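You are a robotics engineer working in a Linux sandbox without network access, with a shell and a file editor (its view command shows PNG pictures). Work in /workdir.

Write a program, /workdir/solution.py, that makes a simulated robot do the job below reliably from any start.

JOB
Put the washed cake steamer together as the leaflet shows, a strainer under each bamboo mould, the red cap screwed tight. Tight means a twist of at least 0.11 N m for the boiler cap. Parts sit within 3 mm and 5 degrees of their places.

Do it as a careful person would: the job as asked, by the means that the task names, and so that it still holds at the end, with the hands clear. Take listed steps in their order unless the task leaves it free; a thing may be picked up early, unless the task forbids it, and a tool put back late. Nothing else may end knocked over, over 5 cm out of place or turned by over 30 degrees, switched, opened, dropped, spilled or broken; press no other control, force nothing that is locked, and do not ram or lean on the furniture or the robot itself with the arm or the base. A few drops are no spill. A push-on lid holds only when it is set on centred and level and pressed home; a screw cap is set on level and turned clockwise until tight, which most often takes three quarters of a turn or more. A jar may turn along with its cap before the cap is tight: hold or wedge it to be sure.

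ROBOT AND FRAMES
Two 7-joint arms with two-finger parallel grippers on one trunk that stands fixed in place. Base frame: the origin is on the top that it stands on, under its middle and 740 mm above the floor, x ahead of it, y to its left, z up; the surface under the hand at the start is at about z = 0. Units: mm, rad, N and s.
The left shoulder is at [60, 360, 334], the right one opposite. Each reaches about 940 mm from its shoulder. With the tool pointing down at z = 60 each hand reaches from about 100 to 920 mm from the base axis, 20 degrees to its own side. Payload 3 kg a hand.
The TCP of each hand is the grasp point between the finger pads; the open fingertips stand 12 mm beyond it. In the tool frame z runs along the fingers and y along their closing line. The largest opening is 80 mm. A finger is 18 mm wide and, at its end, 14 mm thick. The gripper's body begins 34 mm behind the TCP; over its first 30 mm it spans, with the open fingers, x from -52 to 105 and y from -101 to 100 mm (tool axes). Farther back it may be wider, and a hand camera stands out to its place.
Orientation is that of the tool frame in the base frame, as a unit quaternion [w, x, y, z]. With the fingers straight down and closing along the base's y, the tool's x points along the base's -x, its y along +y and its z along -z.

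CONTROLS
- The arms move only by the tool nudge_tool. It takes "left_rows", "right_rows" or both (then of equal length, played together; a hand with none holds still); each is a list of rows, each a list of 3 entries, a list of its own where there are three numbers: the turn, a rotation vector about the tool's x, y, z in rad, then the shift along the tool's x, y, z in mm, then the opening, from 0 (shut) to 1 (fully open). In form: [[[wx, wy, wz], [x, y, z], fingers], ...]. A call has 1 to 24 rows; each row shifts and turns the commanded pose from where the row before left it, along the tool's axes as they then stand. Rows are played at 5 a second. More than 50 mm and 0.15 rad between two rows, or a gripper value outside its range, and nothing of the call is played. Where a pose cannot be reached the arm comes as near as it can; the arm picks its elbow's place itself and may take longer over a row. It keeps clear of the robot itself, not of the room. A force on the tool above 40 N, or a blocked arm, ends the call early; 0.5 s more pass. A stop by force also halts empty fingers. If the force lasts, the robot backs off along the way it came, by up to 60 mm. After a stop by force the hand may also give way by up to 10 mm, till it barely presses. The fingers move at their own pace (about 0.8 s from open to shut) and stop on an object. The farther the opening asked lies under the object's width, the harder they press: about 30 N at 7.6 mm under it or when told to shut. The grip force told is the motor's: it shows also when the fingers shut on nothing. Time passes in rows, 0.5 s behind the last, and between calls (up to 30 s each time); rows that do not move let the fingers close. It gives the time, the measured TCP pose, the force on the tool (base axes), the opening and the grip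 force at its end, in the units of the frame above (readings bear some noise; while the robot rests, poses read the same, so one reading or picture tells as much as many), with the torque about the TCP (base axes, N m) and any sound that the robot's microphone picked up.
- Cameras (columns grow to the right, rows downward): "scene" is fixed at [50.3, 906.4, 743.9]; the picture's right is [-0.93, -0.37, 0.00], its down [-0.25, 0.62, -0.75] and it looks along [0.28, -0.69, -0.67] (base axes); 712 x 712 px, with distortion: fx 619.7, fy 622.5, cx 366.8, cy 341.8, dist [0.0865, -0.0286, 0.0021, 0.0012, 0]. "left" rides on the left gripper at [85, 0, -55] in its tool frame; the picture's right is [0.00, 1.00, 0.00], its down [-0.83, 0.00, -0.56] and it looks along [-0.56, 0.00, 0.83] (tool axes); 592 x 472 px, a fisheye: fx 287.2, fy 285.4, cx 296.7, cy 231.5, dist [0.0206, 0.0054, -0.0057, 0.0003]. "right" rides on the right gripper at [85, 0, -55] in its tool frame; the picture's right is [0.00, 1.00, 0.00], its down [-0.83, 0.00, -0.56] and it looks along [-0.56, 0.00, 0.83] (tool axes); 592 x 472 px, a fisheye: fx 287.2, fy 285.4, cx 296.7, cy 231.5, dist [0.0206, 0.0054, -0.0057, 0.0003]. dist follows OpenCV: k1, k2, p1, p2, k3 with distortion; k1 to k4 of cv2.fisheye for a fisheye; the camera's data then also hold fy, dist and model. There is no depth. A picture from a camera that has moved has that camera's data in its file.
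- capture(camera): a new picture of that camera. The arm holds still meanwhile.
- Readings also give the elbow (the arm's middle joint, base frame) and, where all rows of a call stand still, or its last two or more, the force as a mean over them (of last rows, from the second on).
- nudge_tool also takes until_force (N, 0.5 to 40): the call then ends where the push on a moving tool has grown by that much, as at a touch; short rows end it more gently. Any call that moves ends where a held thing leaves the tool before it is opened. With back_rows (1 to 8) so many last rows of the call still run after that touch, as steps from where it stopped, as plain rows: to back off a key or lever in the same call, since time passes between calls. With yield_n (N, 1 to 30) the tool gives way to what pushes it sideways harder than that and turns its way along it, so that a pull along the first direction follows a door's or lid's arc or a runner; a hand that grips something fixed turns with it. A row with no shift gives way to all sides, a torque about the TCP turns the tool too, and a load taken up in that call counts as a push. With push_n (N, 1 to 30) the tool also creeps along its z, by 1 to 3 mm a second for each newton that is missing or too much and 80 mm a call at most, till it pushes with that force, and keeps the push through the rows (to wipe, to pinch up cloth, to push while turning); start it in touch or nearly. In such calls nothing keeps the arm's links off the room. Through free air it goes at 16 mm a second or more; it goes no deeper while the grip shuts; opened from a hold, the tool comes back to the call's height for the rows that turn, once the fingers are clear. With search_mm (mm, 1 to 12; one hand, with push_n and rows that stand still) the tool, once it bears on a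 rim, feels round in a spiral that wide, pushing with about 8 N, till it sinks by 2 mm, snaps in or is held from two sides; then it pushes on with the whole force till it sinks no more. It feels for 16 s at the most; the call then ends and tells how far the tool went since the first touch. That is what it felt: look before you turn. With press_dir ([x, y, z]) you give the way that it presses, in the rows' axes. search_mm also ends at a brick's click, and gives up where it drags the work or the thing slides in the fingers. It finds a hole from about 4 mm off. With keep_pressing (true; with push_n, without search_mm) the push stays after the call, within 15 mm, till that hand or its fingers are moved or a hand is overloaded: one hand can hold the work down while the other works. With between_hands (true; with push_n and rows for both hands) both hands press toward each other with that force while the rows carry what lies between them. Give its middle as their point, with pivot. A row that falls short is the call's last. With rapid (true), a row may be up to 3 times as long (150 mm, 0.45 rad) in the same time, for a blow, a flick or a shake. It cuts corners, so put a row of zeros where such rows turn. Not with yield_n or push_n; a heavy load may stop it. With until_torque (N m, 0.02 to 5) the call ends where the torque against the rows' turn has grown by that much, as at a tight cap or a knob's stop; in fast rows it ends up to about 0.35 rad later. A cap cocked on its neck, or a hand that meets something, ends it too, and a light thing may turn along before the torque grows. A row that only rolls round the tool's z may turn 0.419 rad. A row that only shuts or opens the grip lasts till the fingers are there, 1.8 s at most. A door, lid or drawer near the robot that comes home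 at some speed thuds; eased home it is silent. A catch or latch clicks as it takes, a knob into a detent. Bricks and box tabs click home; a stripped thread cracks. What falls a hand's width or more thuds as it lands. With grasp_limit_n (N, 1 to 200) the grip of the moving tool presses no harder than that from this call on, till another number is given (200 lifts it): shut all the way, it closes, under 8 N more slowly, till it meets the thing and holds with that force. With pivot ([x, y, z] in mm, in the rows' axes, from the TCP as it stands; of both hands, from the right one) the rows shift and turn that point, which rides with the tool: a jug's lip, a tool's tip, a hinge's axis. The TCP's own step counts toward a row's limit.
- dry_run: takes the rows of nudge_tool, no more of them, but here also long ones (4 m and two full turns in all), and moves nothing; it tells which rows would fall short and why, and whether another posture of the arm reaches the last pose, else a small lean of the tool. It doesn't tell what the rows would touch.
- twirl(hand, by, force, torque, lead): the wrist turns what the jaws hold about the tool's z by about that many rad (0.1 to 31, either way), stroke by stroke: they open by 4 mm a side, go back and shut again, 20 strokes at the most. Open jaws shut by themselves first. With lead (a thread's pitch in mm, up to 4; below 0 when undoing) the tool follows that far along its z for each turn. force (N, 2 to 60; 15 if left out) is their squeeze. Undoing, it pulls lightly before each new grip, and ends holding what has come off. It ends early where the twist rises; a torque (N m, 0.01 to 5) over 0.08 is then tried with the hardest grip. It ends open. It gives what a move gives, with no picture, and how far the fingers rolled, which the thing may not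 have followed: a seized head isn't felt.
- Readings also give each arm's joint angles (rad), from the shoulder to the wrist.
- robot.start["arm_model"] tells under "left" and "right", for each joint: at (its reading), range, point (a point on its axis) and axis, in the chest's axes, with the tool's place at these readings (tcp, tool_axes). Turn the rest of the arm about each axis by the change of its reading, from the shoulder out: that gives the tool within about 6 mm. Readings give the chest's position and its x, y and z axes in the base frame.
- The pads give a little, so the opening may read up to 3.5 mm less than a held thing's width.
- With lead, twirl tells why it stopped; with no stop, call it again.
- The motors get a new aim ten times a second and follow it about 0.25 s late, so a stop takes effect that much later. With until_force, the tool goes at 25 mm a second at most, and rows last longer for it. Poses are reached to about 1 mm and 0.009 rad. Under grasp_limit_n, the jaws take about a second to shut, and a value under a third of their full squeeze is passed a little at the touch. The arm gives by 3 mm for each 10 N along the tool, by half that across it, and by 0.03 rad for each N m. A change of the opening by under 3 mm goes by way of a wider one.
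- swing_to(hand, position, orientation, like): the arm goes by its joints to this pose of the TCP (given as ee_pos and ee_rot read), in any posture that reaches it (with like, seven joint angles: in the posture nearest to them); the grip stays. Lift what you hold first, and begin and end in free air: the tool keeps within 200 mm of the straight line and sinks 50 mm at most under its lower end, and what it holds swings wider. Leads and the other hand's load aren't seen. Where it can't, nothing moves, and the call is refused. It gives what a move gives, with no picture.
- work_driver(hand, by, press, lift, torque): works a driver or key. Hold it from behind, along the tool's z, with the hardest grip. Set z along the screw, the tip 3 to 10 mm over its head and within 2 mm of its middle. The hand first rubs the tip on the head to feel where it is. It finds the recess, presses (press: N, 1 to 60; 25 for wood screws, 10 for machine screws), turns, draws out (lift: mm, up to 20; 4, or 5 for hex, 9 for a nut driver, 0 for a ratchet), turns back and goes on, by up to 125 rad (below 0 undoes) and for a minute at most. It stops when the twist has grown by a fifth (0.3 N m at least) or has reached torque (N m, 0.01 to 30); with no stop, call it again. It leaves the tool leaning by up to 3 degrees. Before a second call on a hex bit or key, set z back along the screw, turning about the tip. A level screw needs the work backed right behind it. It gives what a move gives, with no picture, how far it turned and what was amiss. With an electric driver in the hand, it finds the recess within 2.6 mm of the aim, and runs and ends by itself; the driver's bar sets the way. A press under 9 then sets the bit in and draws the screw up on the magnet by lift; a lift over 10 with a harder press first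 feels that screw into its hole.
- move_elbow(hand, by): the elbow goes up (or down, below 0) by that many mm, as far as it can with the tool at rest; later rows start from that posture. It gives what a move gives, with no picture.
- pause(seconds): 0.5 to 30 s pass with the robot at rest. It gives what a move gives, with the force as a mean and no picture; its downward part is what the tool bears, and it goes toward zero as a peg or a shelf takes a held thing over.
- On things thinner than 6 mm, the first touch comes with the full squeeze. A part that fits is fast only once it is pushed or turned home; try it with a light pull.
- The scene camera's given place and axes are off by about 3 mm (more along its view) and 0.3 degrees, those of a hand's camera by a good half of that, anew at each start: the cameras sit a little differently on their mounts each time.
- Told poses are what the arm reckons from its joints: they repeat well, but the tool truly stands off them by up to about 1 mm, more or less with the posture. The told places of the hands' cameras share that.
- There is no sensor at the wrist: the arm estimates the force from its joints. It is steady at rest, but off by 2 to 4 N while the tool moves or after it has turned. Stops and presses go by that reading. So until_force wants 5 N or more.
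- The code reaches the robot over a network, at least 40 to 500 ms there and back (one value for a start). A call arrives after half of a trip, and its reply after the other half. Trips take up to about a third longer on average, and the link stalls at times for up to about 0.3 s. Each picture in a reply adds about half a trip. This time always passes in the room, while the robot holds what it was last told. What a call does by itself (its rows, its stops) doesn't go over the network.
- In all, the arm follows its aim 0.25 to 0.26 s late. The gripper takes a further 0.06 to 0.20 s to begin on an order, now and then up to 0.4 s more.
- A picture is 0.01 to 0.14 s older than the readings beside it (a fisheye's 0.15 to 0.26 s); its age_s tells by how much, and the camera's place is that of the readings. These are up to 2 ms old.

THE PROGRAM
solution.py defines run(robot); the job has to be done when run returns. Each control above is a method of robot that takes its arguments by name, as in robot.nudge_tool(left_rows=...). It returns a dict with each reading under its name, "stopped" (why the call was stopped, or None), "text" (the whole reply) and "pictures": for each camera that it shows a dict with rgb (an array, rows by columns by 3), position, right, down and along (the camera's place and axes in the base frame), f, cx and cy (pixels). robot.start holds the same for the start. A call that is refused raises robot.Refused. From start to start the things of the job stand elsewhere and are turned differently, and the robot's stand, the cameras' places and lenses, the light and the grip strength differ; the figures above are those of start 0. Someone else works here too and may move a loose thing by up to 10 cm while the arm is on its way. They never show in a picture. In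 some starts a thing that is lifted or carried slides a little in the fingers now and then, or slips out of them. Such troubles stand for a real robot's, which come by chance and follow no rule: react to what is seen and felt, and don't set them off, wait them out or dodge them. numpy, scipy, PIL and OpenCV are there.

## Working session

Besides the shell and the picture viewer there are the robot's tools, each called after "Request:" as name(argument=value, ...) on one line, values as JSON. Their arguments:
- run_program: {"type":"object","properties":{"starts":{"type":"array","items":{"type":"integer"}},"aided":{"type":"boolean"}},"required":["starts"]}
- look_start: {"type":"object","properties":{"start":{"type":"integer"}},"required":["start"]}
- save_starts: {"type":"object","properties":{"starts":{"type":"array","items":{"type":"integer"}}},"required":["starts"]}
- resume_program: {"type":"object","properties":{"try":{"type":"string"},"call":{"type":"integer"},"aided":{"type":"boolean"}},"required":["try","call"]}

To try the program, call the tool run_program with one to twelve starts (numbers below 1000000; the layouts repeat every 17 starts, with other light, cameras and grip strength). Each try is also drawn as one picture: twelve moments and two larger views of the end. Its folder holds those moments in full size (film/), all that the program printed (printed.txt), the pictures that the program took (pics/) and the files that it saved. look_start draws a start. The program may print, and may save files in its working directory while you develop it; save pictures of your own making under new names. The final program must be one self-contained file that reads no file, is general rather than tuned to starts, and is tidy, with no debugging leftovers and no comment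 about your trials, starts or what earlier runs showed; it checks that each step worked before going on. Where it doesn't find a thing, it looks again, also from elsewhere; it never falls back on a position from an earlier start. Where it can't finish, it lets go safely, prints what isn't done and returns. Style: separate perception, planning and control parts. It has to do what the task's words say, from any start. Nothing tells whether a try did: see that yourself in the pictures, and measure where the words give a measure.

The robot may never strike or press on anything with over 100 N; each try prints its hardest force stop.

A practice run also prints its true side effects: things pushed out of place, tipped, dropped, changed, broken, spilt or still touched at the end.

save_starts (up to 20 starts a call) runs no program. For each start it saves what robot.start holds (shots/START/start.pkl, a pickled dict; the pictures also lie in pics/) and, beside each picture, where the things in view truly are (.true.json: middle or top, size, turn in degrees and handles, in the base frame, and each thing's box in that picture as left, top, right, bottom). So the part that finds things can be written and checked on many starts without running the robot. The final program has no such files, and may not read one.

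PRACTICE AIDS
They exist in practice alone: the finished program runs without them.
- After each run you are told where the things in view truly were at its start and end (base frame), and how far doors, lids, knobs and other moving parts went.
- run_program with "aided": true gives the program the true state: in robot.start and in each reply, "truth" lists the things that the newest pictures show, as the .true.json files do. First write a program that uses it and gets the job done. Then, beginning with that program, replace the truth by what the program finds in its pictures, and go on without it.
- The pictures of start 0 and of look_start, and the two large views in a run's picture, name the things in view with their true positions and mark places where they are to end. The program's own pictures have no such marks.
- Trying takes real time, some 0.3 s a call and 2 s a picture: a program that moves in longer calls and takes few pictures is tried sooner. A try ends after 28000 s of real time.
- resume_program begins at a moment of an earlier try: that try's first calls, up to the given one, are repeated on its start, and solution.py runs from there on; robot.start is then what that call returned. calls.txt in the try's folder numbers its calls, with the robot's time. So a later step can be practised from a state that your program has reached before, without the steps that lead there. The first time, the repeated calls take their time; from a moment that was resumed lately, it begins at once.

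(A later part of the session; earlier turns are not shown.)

View /workdir/my/scenes0.png

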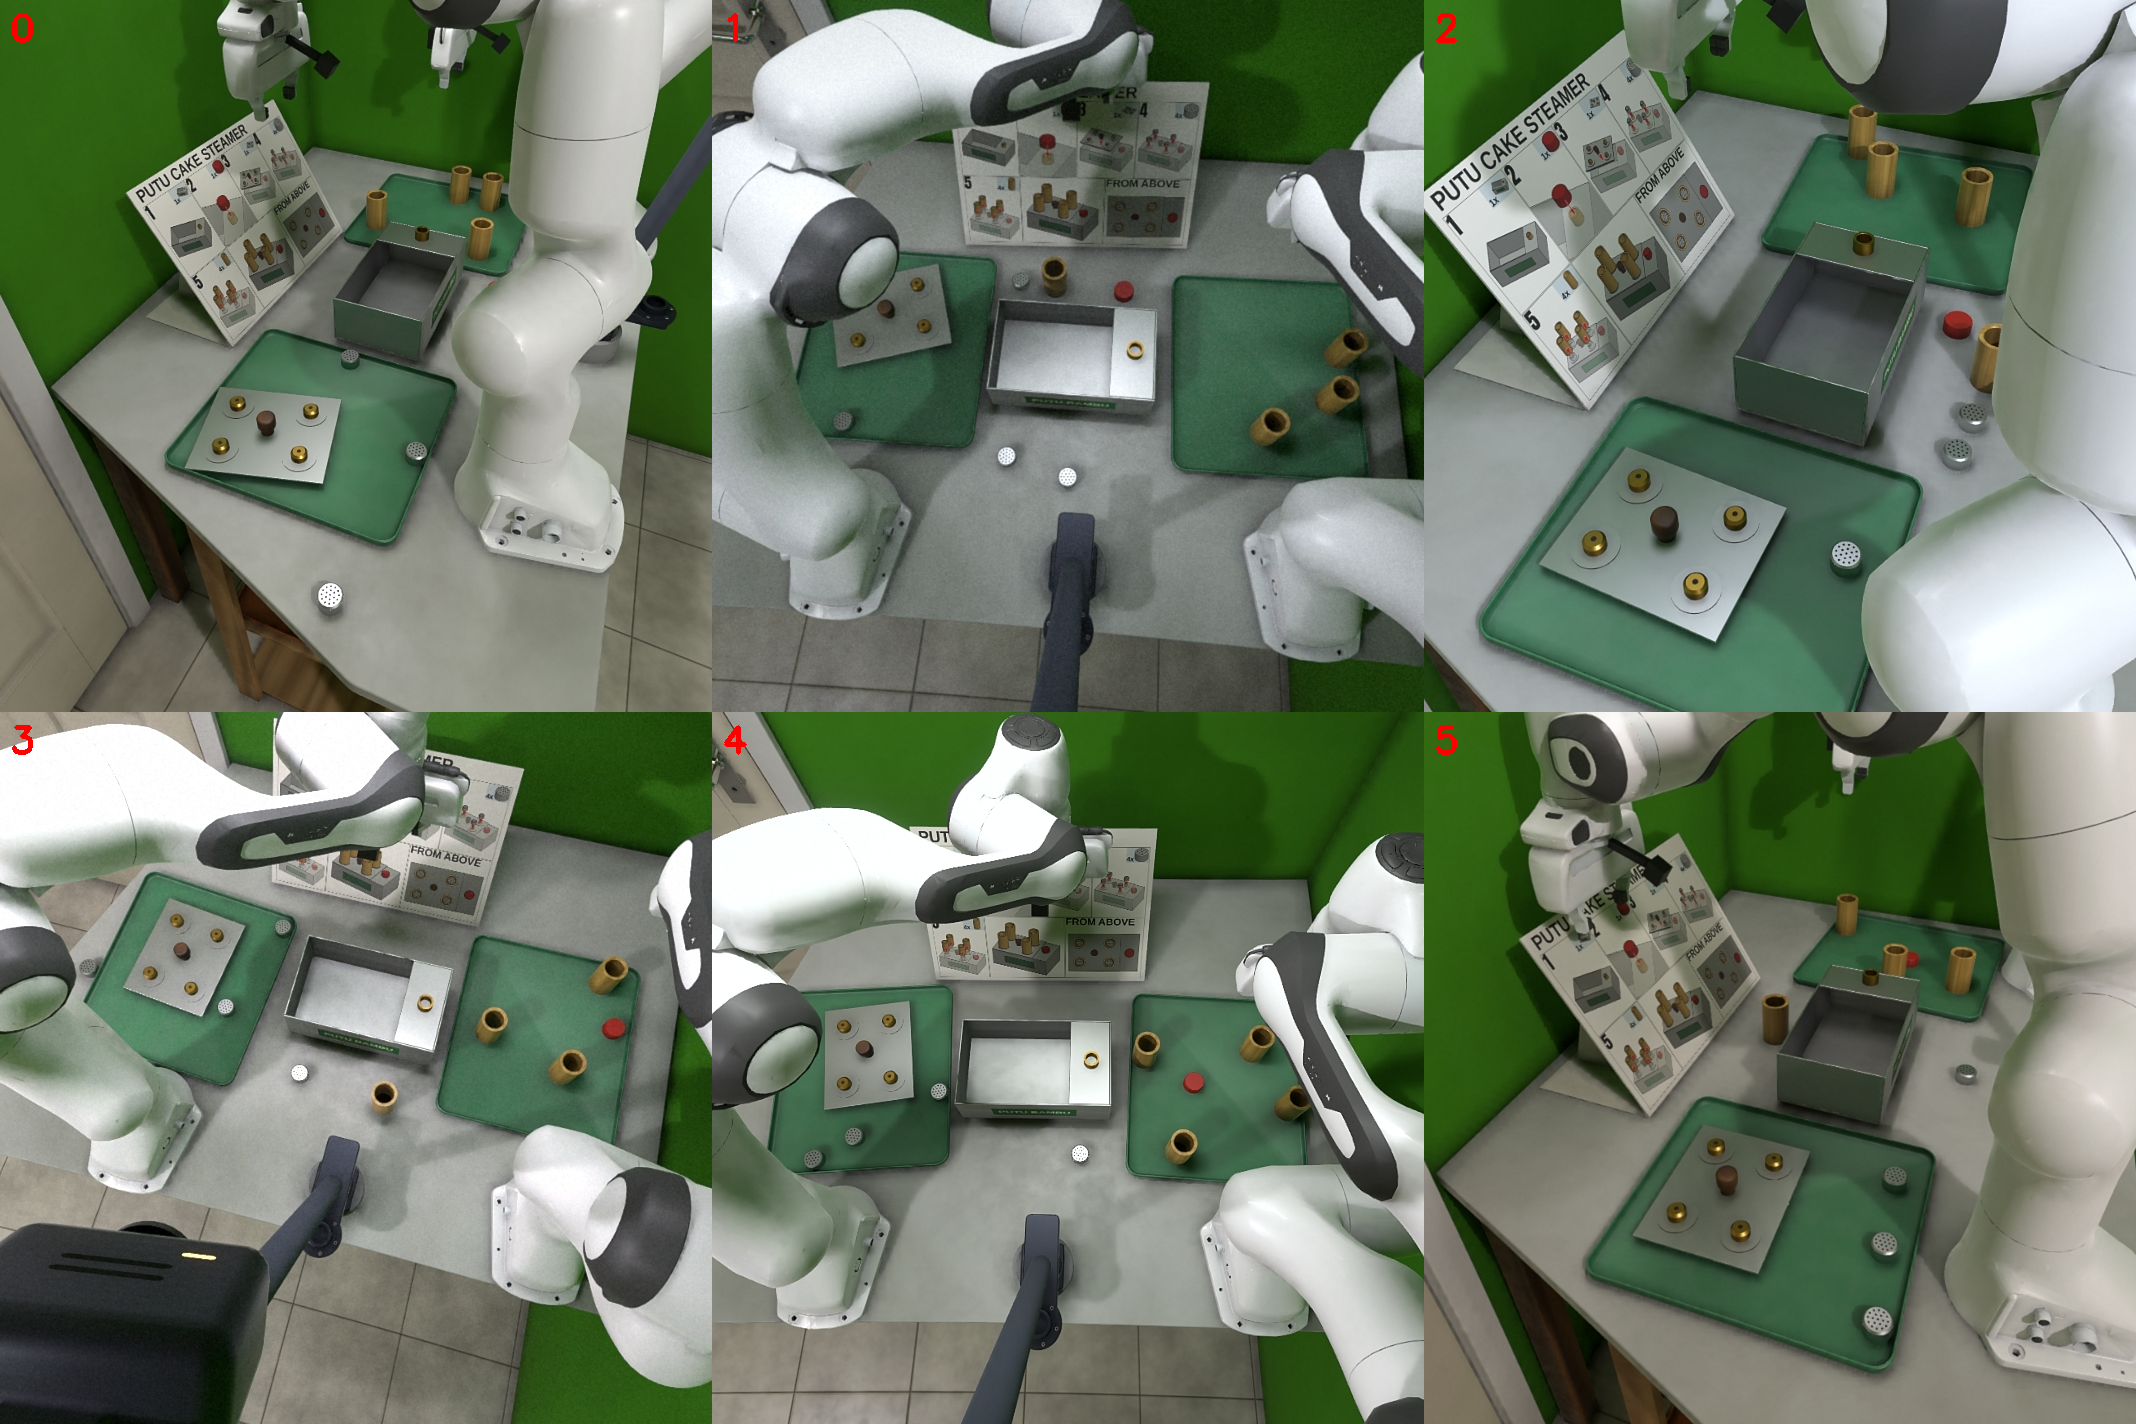

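View /workdir/my/scenes1.png

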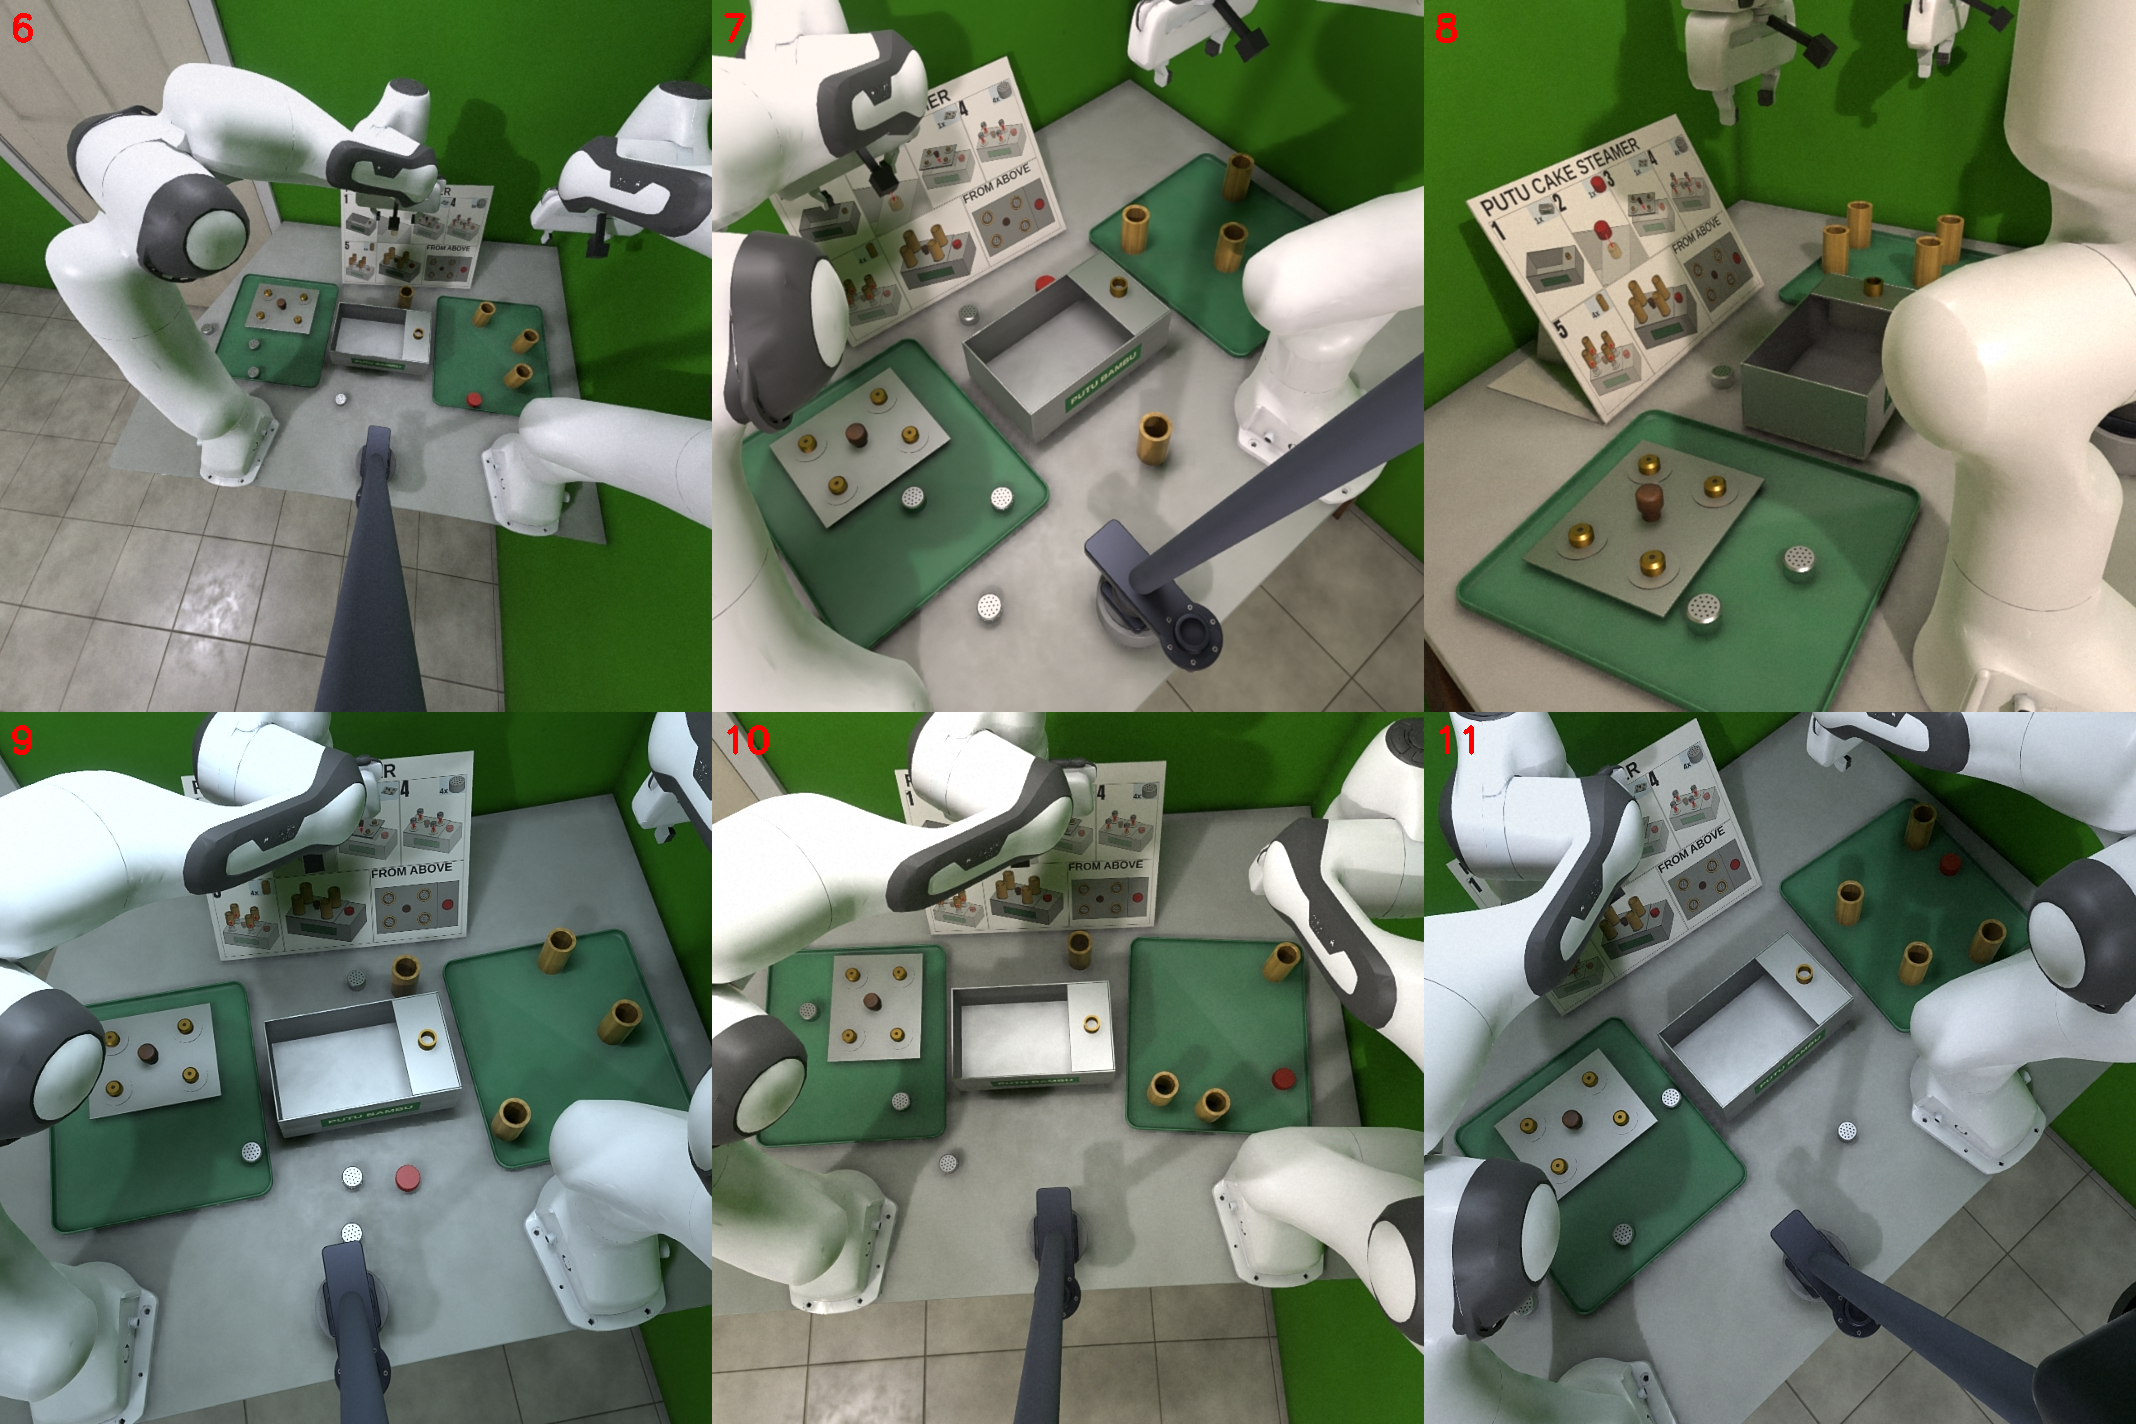

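View /workdir/my/scenes2.png

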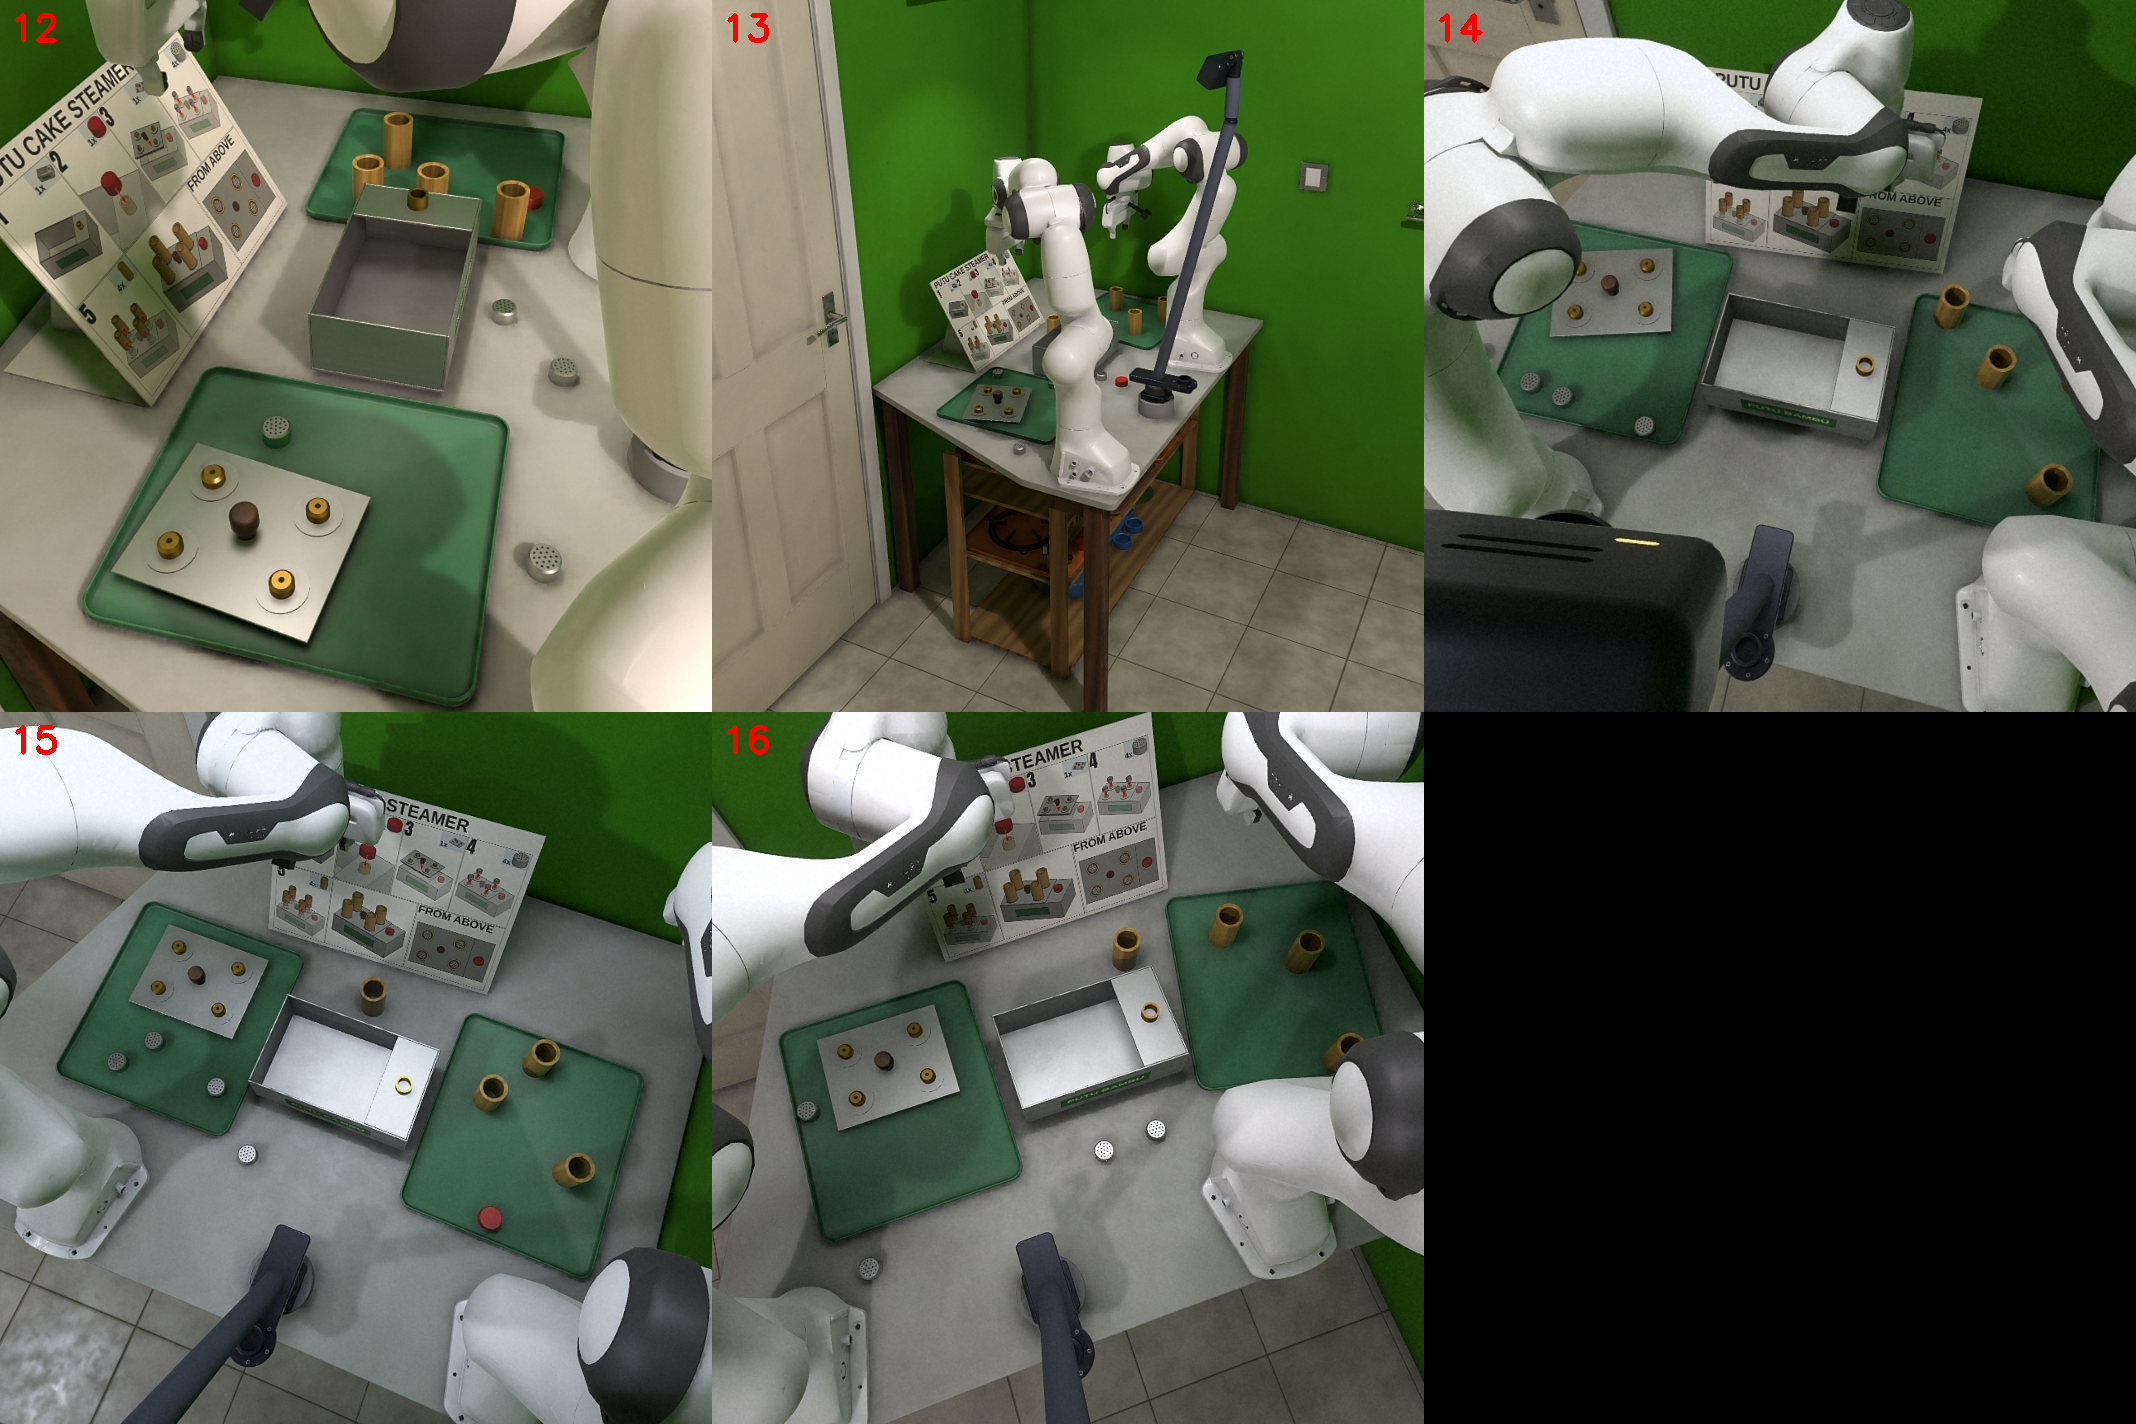

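View /workdir/my/leaf.png

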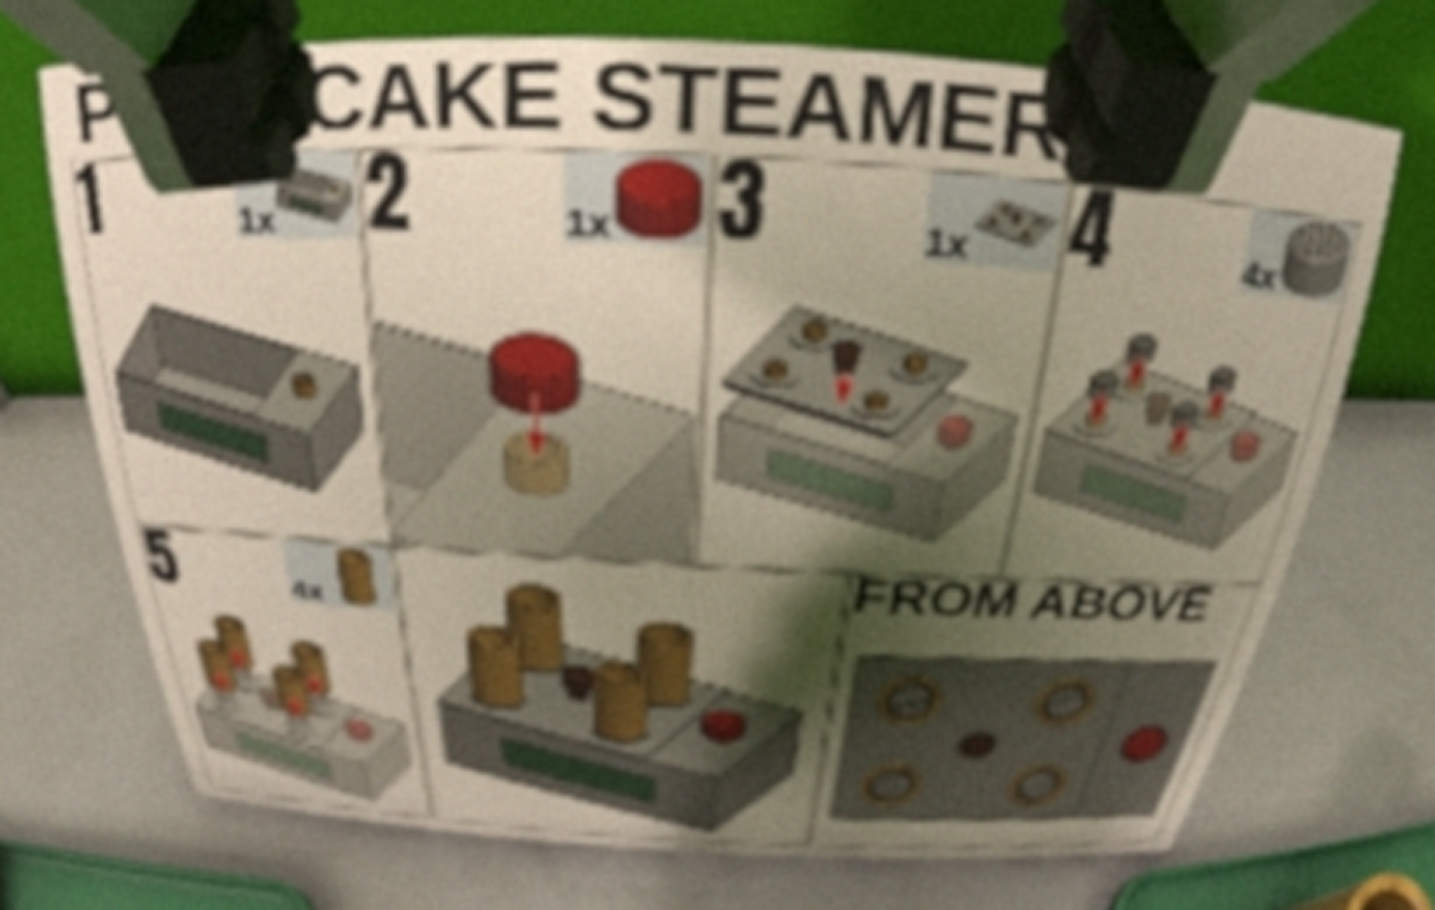

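```bash
cd /workdir; python3 -c "
import json,pickle
for i in range(17):
    T={}
    for c in ['scene','left','right']:
        for t in json.load(open(f'shots/{i}/pics/000_{c}.true.json'))['things']:
            T[(t['name'],tuple(t['centre']))]=t
    d=pickle.load(open(f'shots/{i}/start.pkl','rb'))
    print('---',i,d['left_ee_pos'],d['right_ee_pos'],d['chest position'],d['chest axes'][0], 'cam',d['pictures']['scene']['position'], d['pictures']['left']['f'], d['pictures']['left']['rgb'].shape)
    names=sorted(set(k[0] for k in T))
    for n in names:
        print('  ',n,[ (list(map(int,t['centre'])),int(t['yaw']),t['tilt']) for k,t in T.items() if k[0]==n], set(tuple(t['size']) for k,t in T.items() if k[0]==n))
"
```

```text
--- 0 [558.5, 43.2, 360.7] [392.8, -398.6, 285.1] [-0.1, -0.0, 334.1] [1.0, 0.0004, 0.0] cam [ 50.3 906.4 743.9] 287.2 (472, 592, 3)
   bamboo mould [([486, -223, 42], -77, 0), ([348, -402, 42], 15, 0), ([273, -397, 42], -90, 0), ([246, -196, 42], -17, 0)] {(45.0, 45.0, 75.0)}
   boiler cap [([178, -85, 9], -12, 0)] {(37.0, 37.0, 18.0)}
   mould tray [([355, -295, 7], -90, 0)] {(320.0, 360.0, 14.0)}
   nozzle plate [([415, 401, 27], -165, 1)] {(200.0, 162.0, 44.0)}
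   steam strainer [([195, 354, 14], 100, 0), ([222, 593, 10], 109, 0), ([363, 208, 14], 1, 0)] {(32.0, 32.0, 19.0)}
   steamer boiler [([335, 25, 57], -90, 0)] {(270.0, 160.0, 113.0)}
   steamer leaflet [([653, 35, 133], -94, 0)] {(420.0, 193.0, 265.0)}
--- 1 [665.6, 44.7, 305.4] [417.6, -309.5, 353.1] [0.2, 0.1, 333.8] [1.0, 0.0, 0.0] cam [ -31.4  -13.2 1079. ] 287.2 (472, 592, 3)
   bamboo mould [([242, -303, 42], 94, 0), ([389, -435, 42], -59, 0), ([489, 72, 38], 61, 0), ([305, -414, 42], -7, 0)] {(45.0, 45.0, 75.0)}
   boiler cap [([485, -55, 9], -59, 0)] {(37.0, 37.0, 18.0)}
   mould tray [([348, -306, 7], -89, 0)] {(320.0, 360.0, 14.0)}
   nozzle plate [([406, 365, 26], -72, 0)] {(200.0, 162.0, 44.0)}
   steam strainer [([205, 404, 14], 12, 0), ([166, 125, 10], -118, 0), ([139, 21, 10], -145, 0), ([491, 137, 10], -175, 0)] {(32.0, 32.0, 19.0)}
   steamer boiler [([335, 25, 57], -90, 0)] {(270.0, 160.0, 113.0)}
   steamer leaflet [([670, 46, 133], -87, 0)] {(420.0, 193.0, 265.0)}
--- 2 [482.0, -49.5, 378.3] [329.4, -426.1, 326.2] [-0.1, -0.1, 334.0] [1.0, 0.0004, 0.0] cam [115.1 665.5 772.4] 287.2 (472, 592, 3)
   bamboo mould [([447, -533, 42], -18, 0), ([385, -438, 42], -86, 0), ([144, -100, 38], -13, 0), ([238, -417, 42], -134, 0)] {(45.0, 45.0, 75.0)}
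   boiler cap [([201, -175, 9], -175, 0)] {(37.0, 37.0, 18.0)}
   mould tray [([339, -406, 7], -87, 0)] {(320.0, 360.0, 14.0)}
   nozzle plate [([409, 249, 26], 177, 0)] {(200.0, 162.0, 44.0)}
   steam strainer [([228, 209, 14], 93, 0), ([149, -24, 10], 64, 0), ([154, 35, 10], 48, 0)] {(32.0, 32.0, 19.0)}
   steamer boiler [([335, -75, 57], -90, 0)] {(270.0, 160.0, 113.0)}
   steamer leaflet [([670, -87, 133], -91, 0)] {(420.0, 193.0, 265.0)}
--- 3 [483.7, 41.6, 375.2] [437.2, -426.3, 347.3] [-0.0, -0.0, 333.9] [1.0, 0.0004, 0.0] cam [ -65.4  -70.2 1170.7] 287.2 (472, 592, 3)
   bamboo mould [([346, -200, 42], 138, 0), ([493, -387, 42], 100, 0), ([169, -43, 38], 74, 0), ([303, -345, 42], 111, 0)] {(45.0, 45.0, 75.0)}
   boiler cap [([407, -422, 13], -96, 0)] {(37.0, 37.0, 18.0)}
   mould tray [([355, -295, 7], -90, 0)] {(320.0, 360.0, 14.0)}
   nozzle plate [([348, 392, 26], 173, 0)] {(200.0, 162.0, 44.0)}
   steam strainer [([180, 117, 10], -149, 0), ([268, 285, 14], -92, 0), ([450, 228, 14], 77, 0), ([280, 560, 10], 38, 0)] {(32.0, 32.0, 19.0)}
   steamer boiler [([335, 25, 57], -90, 0)] {(270.0, 160.0, 113.0)}
   steamer leaflet [([645, 72, 133], -89, 0)] {(420.0, 193.0, 265.0)}
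--- 4 [570.7, 5.4, 280.7] [331.8, -353.9, 363.7] [-0.1, 0.0, 334.0] [1.0, 0.0004, 0.0] cam [ -35.9  -62.2 1100. ] 287.2 (472, 592, 3)
   bamboo mould [([282, -437, 42], -7, 0), ([395, -383, 42], -115, 0), ([379, -177, 42], 155, 0), ([199, -234, 42], 174, 0)] {(45.0, 45.0, 75.0)}
   boiler cap [([327, -268, 13], 167, 0)] {(37.0, 37.0, 18.0)}
   mould tray [([326, -307, 7], -93, 0)] {(320.0, 360.0, 14.0)}
   nozzle plate [([376, 348, 26], -171, 0)] {(200.0, 162.0, 44.0)}
   steam strainer [([300, 206, 14], -138, 0), ([216, 349, 14], -34, 0), ([175, 413, 14], -78, 0), ([189, -57, 10], 23, 0)] {(32.0, 32.0, 19.0)}
   steamer boiler [([335, 25, 57], -90, 0)] {(270.0, 160.0, 113.0)}
   steamer leaflet [([638, 30, 133], -89, 0)] {(420.0, 193.0, 265.0)}
--- 5 [670.2, 151.4, 272.7] [454.4, -363.2, 330.8] [-0.1, 0.1, 333.9] [1.0, 0.0, 0.0] cam [150.3 855.8 667. ] 287.2 (472, 592, 3)
   bamboo mould [([475, 4, 38], -35, 0), ([467, -412, 42], -16, 0), ([323, -228, 42], -155, 0), ([204, -257, 42], 97, 0)] {(45.0, 45.0, 75.0)}
   boiler cap [([309, -319, 13], -112, 0)] {(37.0, 37.0, 18.0)}
   mould tray [([323, -320, 7], -94, 0)] {(320.0, 360.0, 14.0)}
   nozzle plate [([411, 352, 26], -90, 0)] {(200.0, 162.0, 44.0)}
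   steam strainer [([189, 464, 14], 6, 0), ([203, 368, 14], 178, 0), ([212, 262, 14], 58, 0), ([154, 6, 10], -143, 0)] {(32.0, 32.0, 19.0)}
   steamer boiler [([335, 25, 57], -90, 0)] {(270.0, 160.0, 113.0)}
   steamer leaflet [([670, 45, 133], -91, 0)] {(420.0, 193.0, 265.0)}
--- 6 [564.2, 24.2, 283.0] [481.1, -358.2, 339.4] [0.1, 0.1, 333.9] [1.0, 0.0, 0.0] cam [-98.3   8.4 892.3] 287.2 (472, 592, 3)
   bamboo mould [([491, -33, 38], 38, 0), ([275, -355, 42], 92, 0), ([460, -269, 42], -75, 0), ([384, -382, 42], -16, 0)] {(45.0, 45.0, 75.0)}
   boiler cap [([202, -247, 13], 68, 0)] {(37.0, 37.0, 18.0)}
   mould tray [([355, -295, 7], -90, 0)] {(320.0, 360.0, 14.0)}
   nozzle plate [([420, 345, 26], -90, 0)] {(200.0, 162.0, 44.0)}
   steam strainer [([316, 552, 10], 152, 0), ([152, 115, 10], 154, 0), ([196, 372, 14], 61, 0), ([282, 397, 14], -95, 0)] {(32.0, 32.0, 19.0)}
   steamer boiler [([335, 25, 57], -90, 0)] {(270.0, 160.0, 113.0)}
   steamer leaflet [([657, -24, 133], -85, 0)] {(420.0, 193.0, 265.0)}
--- 7 [591.0, -28.9, 282.3] [404.3, -448.4, 371.9] [0.1, -0.1, 333.9] [1.0, 0.0004, 0.0] cam [-155.6  228.6  961.7] 287.2 (472, 592, 3)
   bamboo mould [([311, -509, 42], -82, 0), ([445, -417, 42], -127, 0), ([139, -165, 38], -36, 0), ([416, -642, 42], -158, 0)] {(45.0, 45.0, 75.0)}
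   boiler cap [([470, -240, 9], -134, 0)] {(37.0, 37.0, 18.0)}
   mould tray [([341, -527, 7], -89, 0)] {(320.0, 360.0, 14.0)}
   nozzle plate [([420, 145, 26], -90, 0)] {(200.0, 162.0, 44.0)}
   nozzle tray [([355, 145, 7], -90, 0)] {(320.0, 360.0, 14.0)}
   steam strainer [([115, 143, 10], 176, 0), ([297, 136, 14], 144, 0), ([217, 46, 14], -5, 0), ([506, -107, 10], -68, 0)] {(32.0, 32.0, 19.0)}
   steamer boiler [([335, -175, 57], -90, 0)] {(270.0, 160.0, 113.0)}
   steamer leaflet [([660, -149, 133], -94, 0)] {(420.0, 193.0, 265.0)}
--- 8 [484.7, -9.3, 346.0] [373.6, -417.0, 329.4] [0.1, 0.1, 333.9] [1.0, 0.0004, 0.0] cam [ 37.9 816.  575. ] 287.2 (472, 592, 3)
   bamboo mould [([479, -293, 42], -53, 0), ([483, -414, 42], -172, 0), ([323, -311, 42], 92, 0), ([319, -416, 42], 42, 0)] {(45.0, 45.0, 75.0)}
   boiler cap [([254, -203, 13], -120, 0)] {(37.0, 37.0, 18.0)}
   mould tray [([337, -300, 7], -94, 0)] {(320.0, 360.0, 14.0)}
   nozzle plate [([420, 345, 26], -90, 0)] {(200.0, 162.0, 44.0)}
   steam strainer [([308, 426, 14], 78, 0), ([255, 338, 14], 139, 0), ([486, 84, 10], -20, 0)] {(32.0, 32.0, 19.0)}
   steamer boiler [([335, 25, 57], -90, 0)] {(270.0, 160.0, 113.0)}
   steamer leaflet [([662, 18, 133], -91, 0)] {(420.0, 193.0, 265.0)}
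--- 9 [586.7, -47.1, 280.1] [438.1, -511.4, 370.7] [-0.1, -0.0, 334.0] [1.0, 0.0004, 0.0] cam [ -51.    -9.4 1077.8] 287.2 (472, 592, 3)
   bamboo mould [([210, -279, 42], -171, 0), ([473, -425, 42], 147, 0), ([474, -174, 38], 171, 0), ([332, -485, 42], -93, 0)] {(45.0, 45.0, 75.0)}
   boiler cap [([160, -113, 9], -30, 0)] {(37.0, 37.0, 18.0)}
   mould tray [([328, -405, 7], -89, 0)] {(320.0, 360.0, 14.0)}
   nozzle plate [([420, 245, 26], -90, 0)] {(200.0, 162.0, 44.0)}
   steam strainer [([240, 110, 14], 150, 0), ([95, -17, 10], -78, 0), ([499, -98, 10], -65, 0), ([176, -32, 10], -53, 0)] {(32.0, 32.0, 19.0)}
   steamer boiler [([335, -75, 57], -90, 0)] {(270.0, 160.0, 113.0)}
   steamer leaflet [([660, -96, 133], -94, 0)] {(420.0, 193.0, 265.0)}
--- 10 [566.6, 14.7, 323.3] [432.0, -380.5, 332.0] [-0.1, -0.0, 334.0] [1.0, 0.0, 0.0] cam [   8.2  -33.3 1143.6] 287.2 (472, 592, 3)
   bamboo mould [([232, -191, 42], 151, 0), ([451, -422, 42], -145, 0), ([496, -63, 38], 108, 0), ([199, -273, 42], -49, 0)] {(45.0, 45.0, 75.0)}
   boiler cap [([246, -409, 13], -69, 0)] {(37.0, 37.0, 18.0)}
   mould tray [([337, -302, 7], -95, 0)] {(320.0, 360.0, 14.0)}
   nozzle plate [([418, 309, 26], 179, 0)] {(200.0, 162.0, 44.0)}
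   steam strainer [([129, 180, 10], 168, 0), ([413, 427, 14], -101, 0), ([240, 261, 14], -54, 0)] {(32.0, 32.0, 19.0)}
   steamer boiler [([335, 25, 57], -90, 0)] {(270.0, 160.0, 113.0)}
   steamer leaflet [([651, 2, 133], -91, 0)] {(420.0, 193.0, 265.0)}
--- 11 [558.8, -77.4, 328.7] [451.9, -489.5, 344.8] [-0.2, -0.0, 334.1] [1.0, 0.0004, 0.0] cam [ -20.    64.3 1140. ] 287.2 (472, 592, 3)
   bamboo mould [([404, -442, 42], -113, 0), ([433, -640, 42], 100, 0), ([248, -446, 42], -155, 0), ([196, -564, 42], 23, 0)] {(45.0, 45.0, 75.0)}
   boiler cap [([353, -644, 13], -175, 0)] {(37.0, 37.0, 18.0)}
   mould tray [([340, -526, 7], -94, 0)] {(320.0, 360.0, 14.0)}
   nozzle plate [([412, 140, 26], -91, 0)] {(200.0, 162.0, 44.0)}
   nozzle tray [([347, 141, 7], -91, 0)] {(320.0, 360.0, 14.0)}
   steam strainer [([344, 3, 14], 30, 0), ([244, 350, 10], 57, 0), ([117, -173, 10], -91, 0), ([226, 186, 14], 131, 0)] {(32.0, 32.0, 19.0)}
   steamer boiler [([335, -175, 57], -90, 0)] {(270.0, 160.0, 113.0)}
   steamer leaflet [([661, -166, 133], -94, 0)] {(420.0, 193.0, 265.0)}
--- 12 [551.1, -96.5, 346.6] [402.0, -458.7, 341.9] [-0.1, -0.1, 334.0] [1.0, 0.0004, 0.0] cam [198.  603.7 702.5] 287.2 (472, 592, 3)
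   bamboo mould [([427, -385, 42], -119, 0), ([410, -515, 42], -46, 0), ([333, -386, 42], -177, 0), ([219, -365, 42], 148, 0)] {(45.0, 45.0, 75.0)}
   boiler cap [([194, -451, 13], 167, 0)] {(37.0, 37.0, 18.0)}
   mould tray [([335, -497, 7], -90, 0)] {(320.0, 360.0, 14.0)}
   nozzle plate [([412, 193, 26], -7, 0)] {(200.0, 162.0, 44.0)}
   steam strainer [([128, 155, 10], 138, 0), ([423, 66, 14], -73, 0), ([203, -193, 10], -79, 0), ([124, -104, 10], 103, 0)] {(32.0, 32.0, 19.0)}
   steamer boiler [([335, -175, 57], -90, 0)] {(270.0, 160.0, 113.0)}
   steamer leaflet [([655, -159, 133], -94, 0)] {(420.0, 193.0, 265.0)}
--- 13 [483.4, -47.9, 360.7] [371.8, -559.6, 300.4] [-0.1, 0.0, 333.9] [1.0, 0.0004, 0.0] cam [-869.2 2210.9 1323.4] 287.2 (472, 592, 3)
   bamboo mould [([392, -588, 42], -37, 0), ([476, -290, 38], 71, 0), ([258, -441, 42], -180, 0), ([211, -580, 42], -35, 0)] {(45.0, 45.0, 75.0)}
   boiler cap [([150, -99, 9], 24, 0)] {(37.0, 37.0, 18.0)}
   mould tray [([319, -517, 7], -98, 0)] {(320.0, 360.0, 14.0)}
   nozzle plate [([403, 180, 26], 109, 0)] {(200.0, 162.0, 44.0)}
   nozzle tray [([355, 145, 7], -90, 0)] {(320.0, 360.0, 14.0)}
   steam strainer [([232, 359, 10], 95, 0), ([494, 28, 14], 172, 0), ([217, -105, 10], 30, 0), ([317, 11, 14], 80, 0)] {(32.0, 32.0, 19.0)}
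   steamer boiler [([335, -175, 57], -90, 0)] {(270.0, 160.0, 113.0)}
   steamer leaflet [([658, -176, 133], -91, 0)] {(420.0, 193.0, 265.0)}
--- 14 [539.0, -9.6, 278.4] [373.9, -308.6, 321.9] [0.1, 0.0, 334.0] [1.0, 0.0004, 0.0] cam [-115.5  -69.3 1134.8] 287.2 (472, 592, 3)
   bamboo mould [([497, -193, 42], -92, 0), ([236, -370, 42], -111, 0), ([406, -275, 42], -16, 0), ([497, -407, 42], -31, 0)] {(45.0, 45.0, 75.0)}
   boiler cap [([422, -407, 13], -6, 0)] {(37.0, 37.0, 18.0)}
   mould tray [([347, -291, 7], -91, 0)] {(320.0, 360.0, 14.0)}
   nozzle plate [([414, 369, 26], -74, 0)] {(200.0, 162.0, 44.0)}
   steam strainer [([226, 442, 14], -34, 0), ([214, 384, 14], 127, 0), ([195, 242, 14], -55, 0)] {(32.0, 32.0, 19.0)}
   steamer boiler [([335, 25, 57], -90, 0)] {(270.0, 160.0, 113.0)}
   steamer leaflet [([659, 42, 133], -86, 0)] {(420.0, 193.0, 265.0)}
--- 15 [591.0, 165.9, 294.2] [561.8, -393.8, 376.2] [0.1, -0.2, 333.8] [1.0, 0.0, 0.0] cam [  62.9 -112.5 1108.9] 287.2 (472, 592, 3)
   bamboo mould [([482, 32, 38], -32, 0), ([318, -371, 42], -106, 0), ([390, -210, 42], -101, 0), ([478, -271, 42], 2, 0)] {(45.0, 45.0, 75.0)}
   boiler cap [([204, -275, 13], 47, 0)] {(37.0, 37.0, 18.0)}
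   mould tray [([350, -288, 7], -90, 0)] {(320.0, 360.0, 14.0)}
   nozzle plate [([410, 337, 26], -90, 0)] {(200.0, 162.0, 44.0)}
   nozzle tray [([345, 337, 7], -90, 0)] {(320.0, 360.0, 14.0)}
   steam strainer [([241, 225, 14], -135, 0), ([278, 360, 14], -54, 0), ([221, 401, 14], 92, 0), ([156, 130, 10], 70, 0)] {(32.0, 32.0, 19.0)}
   steamer boiler [([335, 25, 57], -90, 0)] {(270.0, 160.0, 113.0)}
   steamer leaflet [([658, 62, 133], -87, 0)] {(420.0, 193.0, 265.0)}
--- 16 [557.8, -45.8, 340.8] [453.2, -478.3, 367.4] [0.0, 0.0, 334.0] [1.0, 0.0004, 0.0] cam [ -27.1  -30.4 1126.1] 287.2 (472, 592, 3)
   bamboo mould [([189, -555, 42], 124, 0), ([463, -467, 42], 105, 0), ([480, -292, 38], -73, 0), ([375, -572, 42], 26, 0)] {(45.0, 45.0, 75.0)}
   boiler cap [([136, -489, 9], 91, 0)] {(37.0, 37.0, 18.0)}
   mould tray [([356, -516, 7], -102, 0)] {(320.0, 360.0, 14.0)}
   nozzle plate [([420, 145, 26], -90, 0)] {(200.0, 162.0, 44.0)}
   nozzle tray [([355, 145, 7], -90, 0)] {(320.0, 360.0, 14.0)}
   steam strainer [([386, 282, 14], -133, 0), ([176, -233, 10], 27, 0), ([121, 245, 10], 148, 0), ([171, -143, 10], -15, 0)] {(32.0, 32.0, 19.0)}
   steamer boiler [([335, -175, 57], -90, 0)] {(270.0, 160.0, 113.0)}
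   steamer leaflet [([675, -201, 133], -89, 0)] {(420.0, 193.0, 265.0)}
```

Request:
look_start(start=4)

```text
time: 0.0
left_ee_pos: [570.7, 5.4, 280.7]
left_ee_rot: [-0.001, 0.0, 1.0, 0.0]
left_wrist_force: [0.0, 0.0, 0.0]
left_ft_torque: [0.0, 0.0, 0.0]
left_width: 80.0
left_gripper_force: 0.0
left_joint angles: [0.538, 0.269, 0.075, 1.848, -0.023, 1.026, 0.621]
left_elbow: [196.9, 271.0, 617.0]
right_ee_pos: [331.8, -353.9, 363.7]
right_ee_rot: [0.001, -0.002, 1.0, -0.001]
right_wrist_force: [0.0, 0.0, 0.0]
right_ft_torque: [0.0, 0.0, 0.0]
right_width: 80.0
right_gripper_force: 0.1
right_joint angles: [0.047, -0.949, -0.021, 2.768, -0.017, 1.321, 0.038]
right_elbow: [-148.9, -371.9, 585.1]
chest position: [-0.1, 0.0, 334.0]
chest axes: [[1.0, 0.0004, 0.0], [-0.0004, 1.0, 0.0], [0.0, 0.0, 1.0]]
pictures: runs/002_start4/pics/000_scene.png, runs/002_start4/pics/000_right.png, runs/002_start4/pics/000_left.png
```

View /workdir/runs/002_start4/pics/000_scene.png

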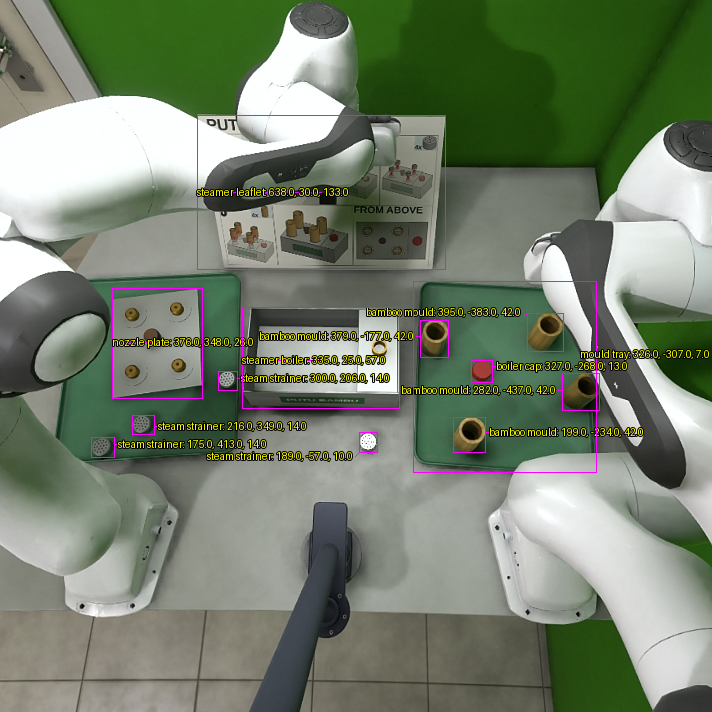

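```bash
cd /workdir; python3 -c "
import cv2, numpy as np
ims=[cv2.imread(f'shots/{i}/pics/000_{c}.png') for i in [1,2,3,5,7,8] for c in ['left','right']]
cv2.imwrite('my/hands.png',np.vstack([np.hstack(ims[k:k+4]) for k in (0,4,8)]))
im=cv2.imread('shots/2/pics/000_scene.png')
cv2.imwrite('my/z.png',cv2.resize(im[190:660,90:600],None,fx=3,fy=3,interpolation=cv2.INTER_CUBIC))
"
```

```text
(no output)
```

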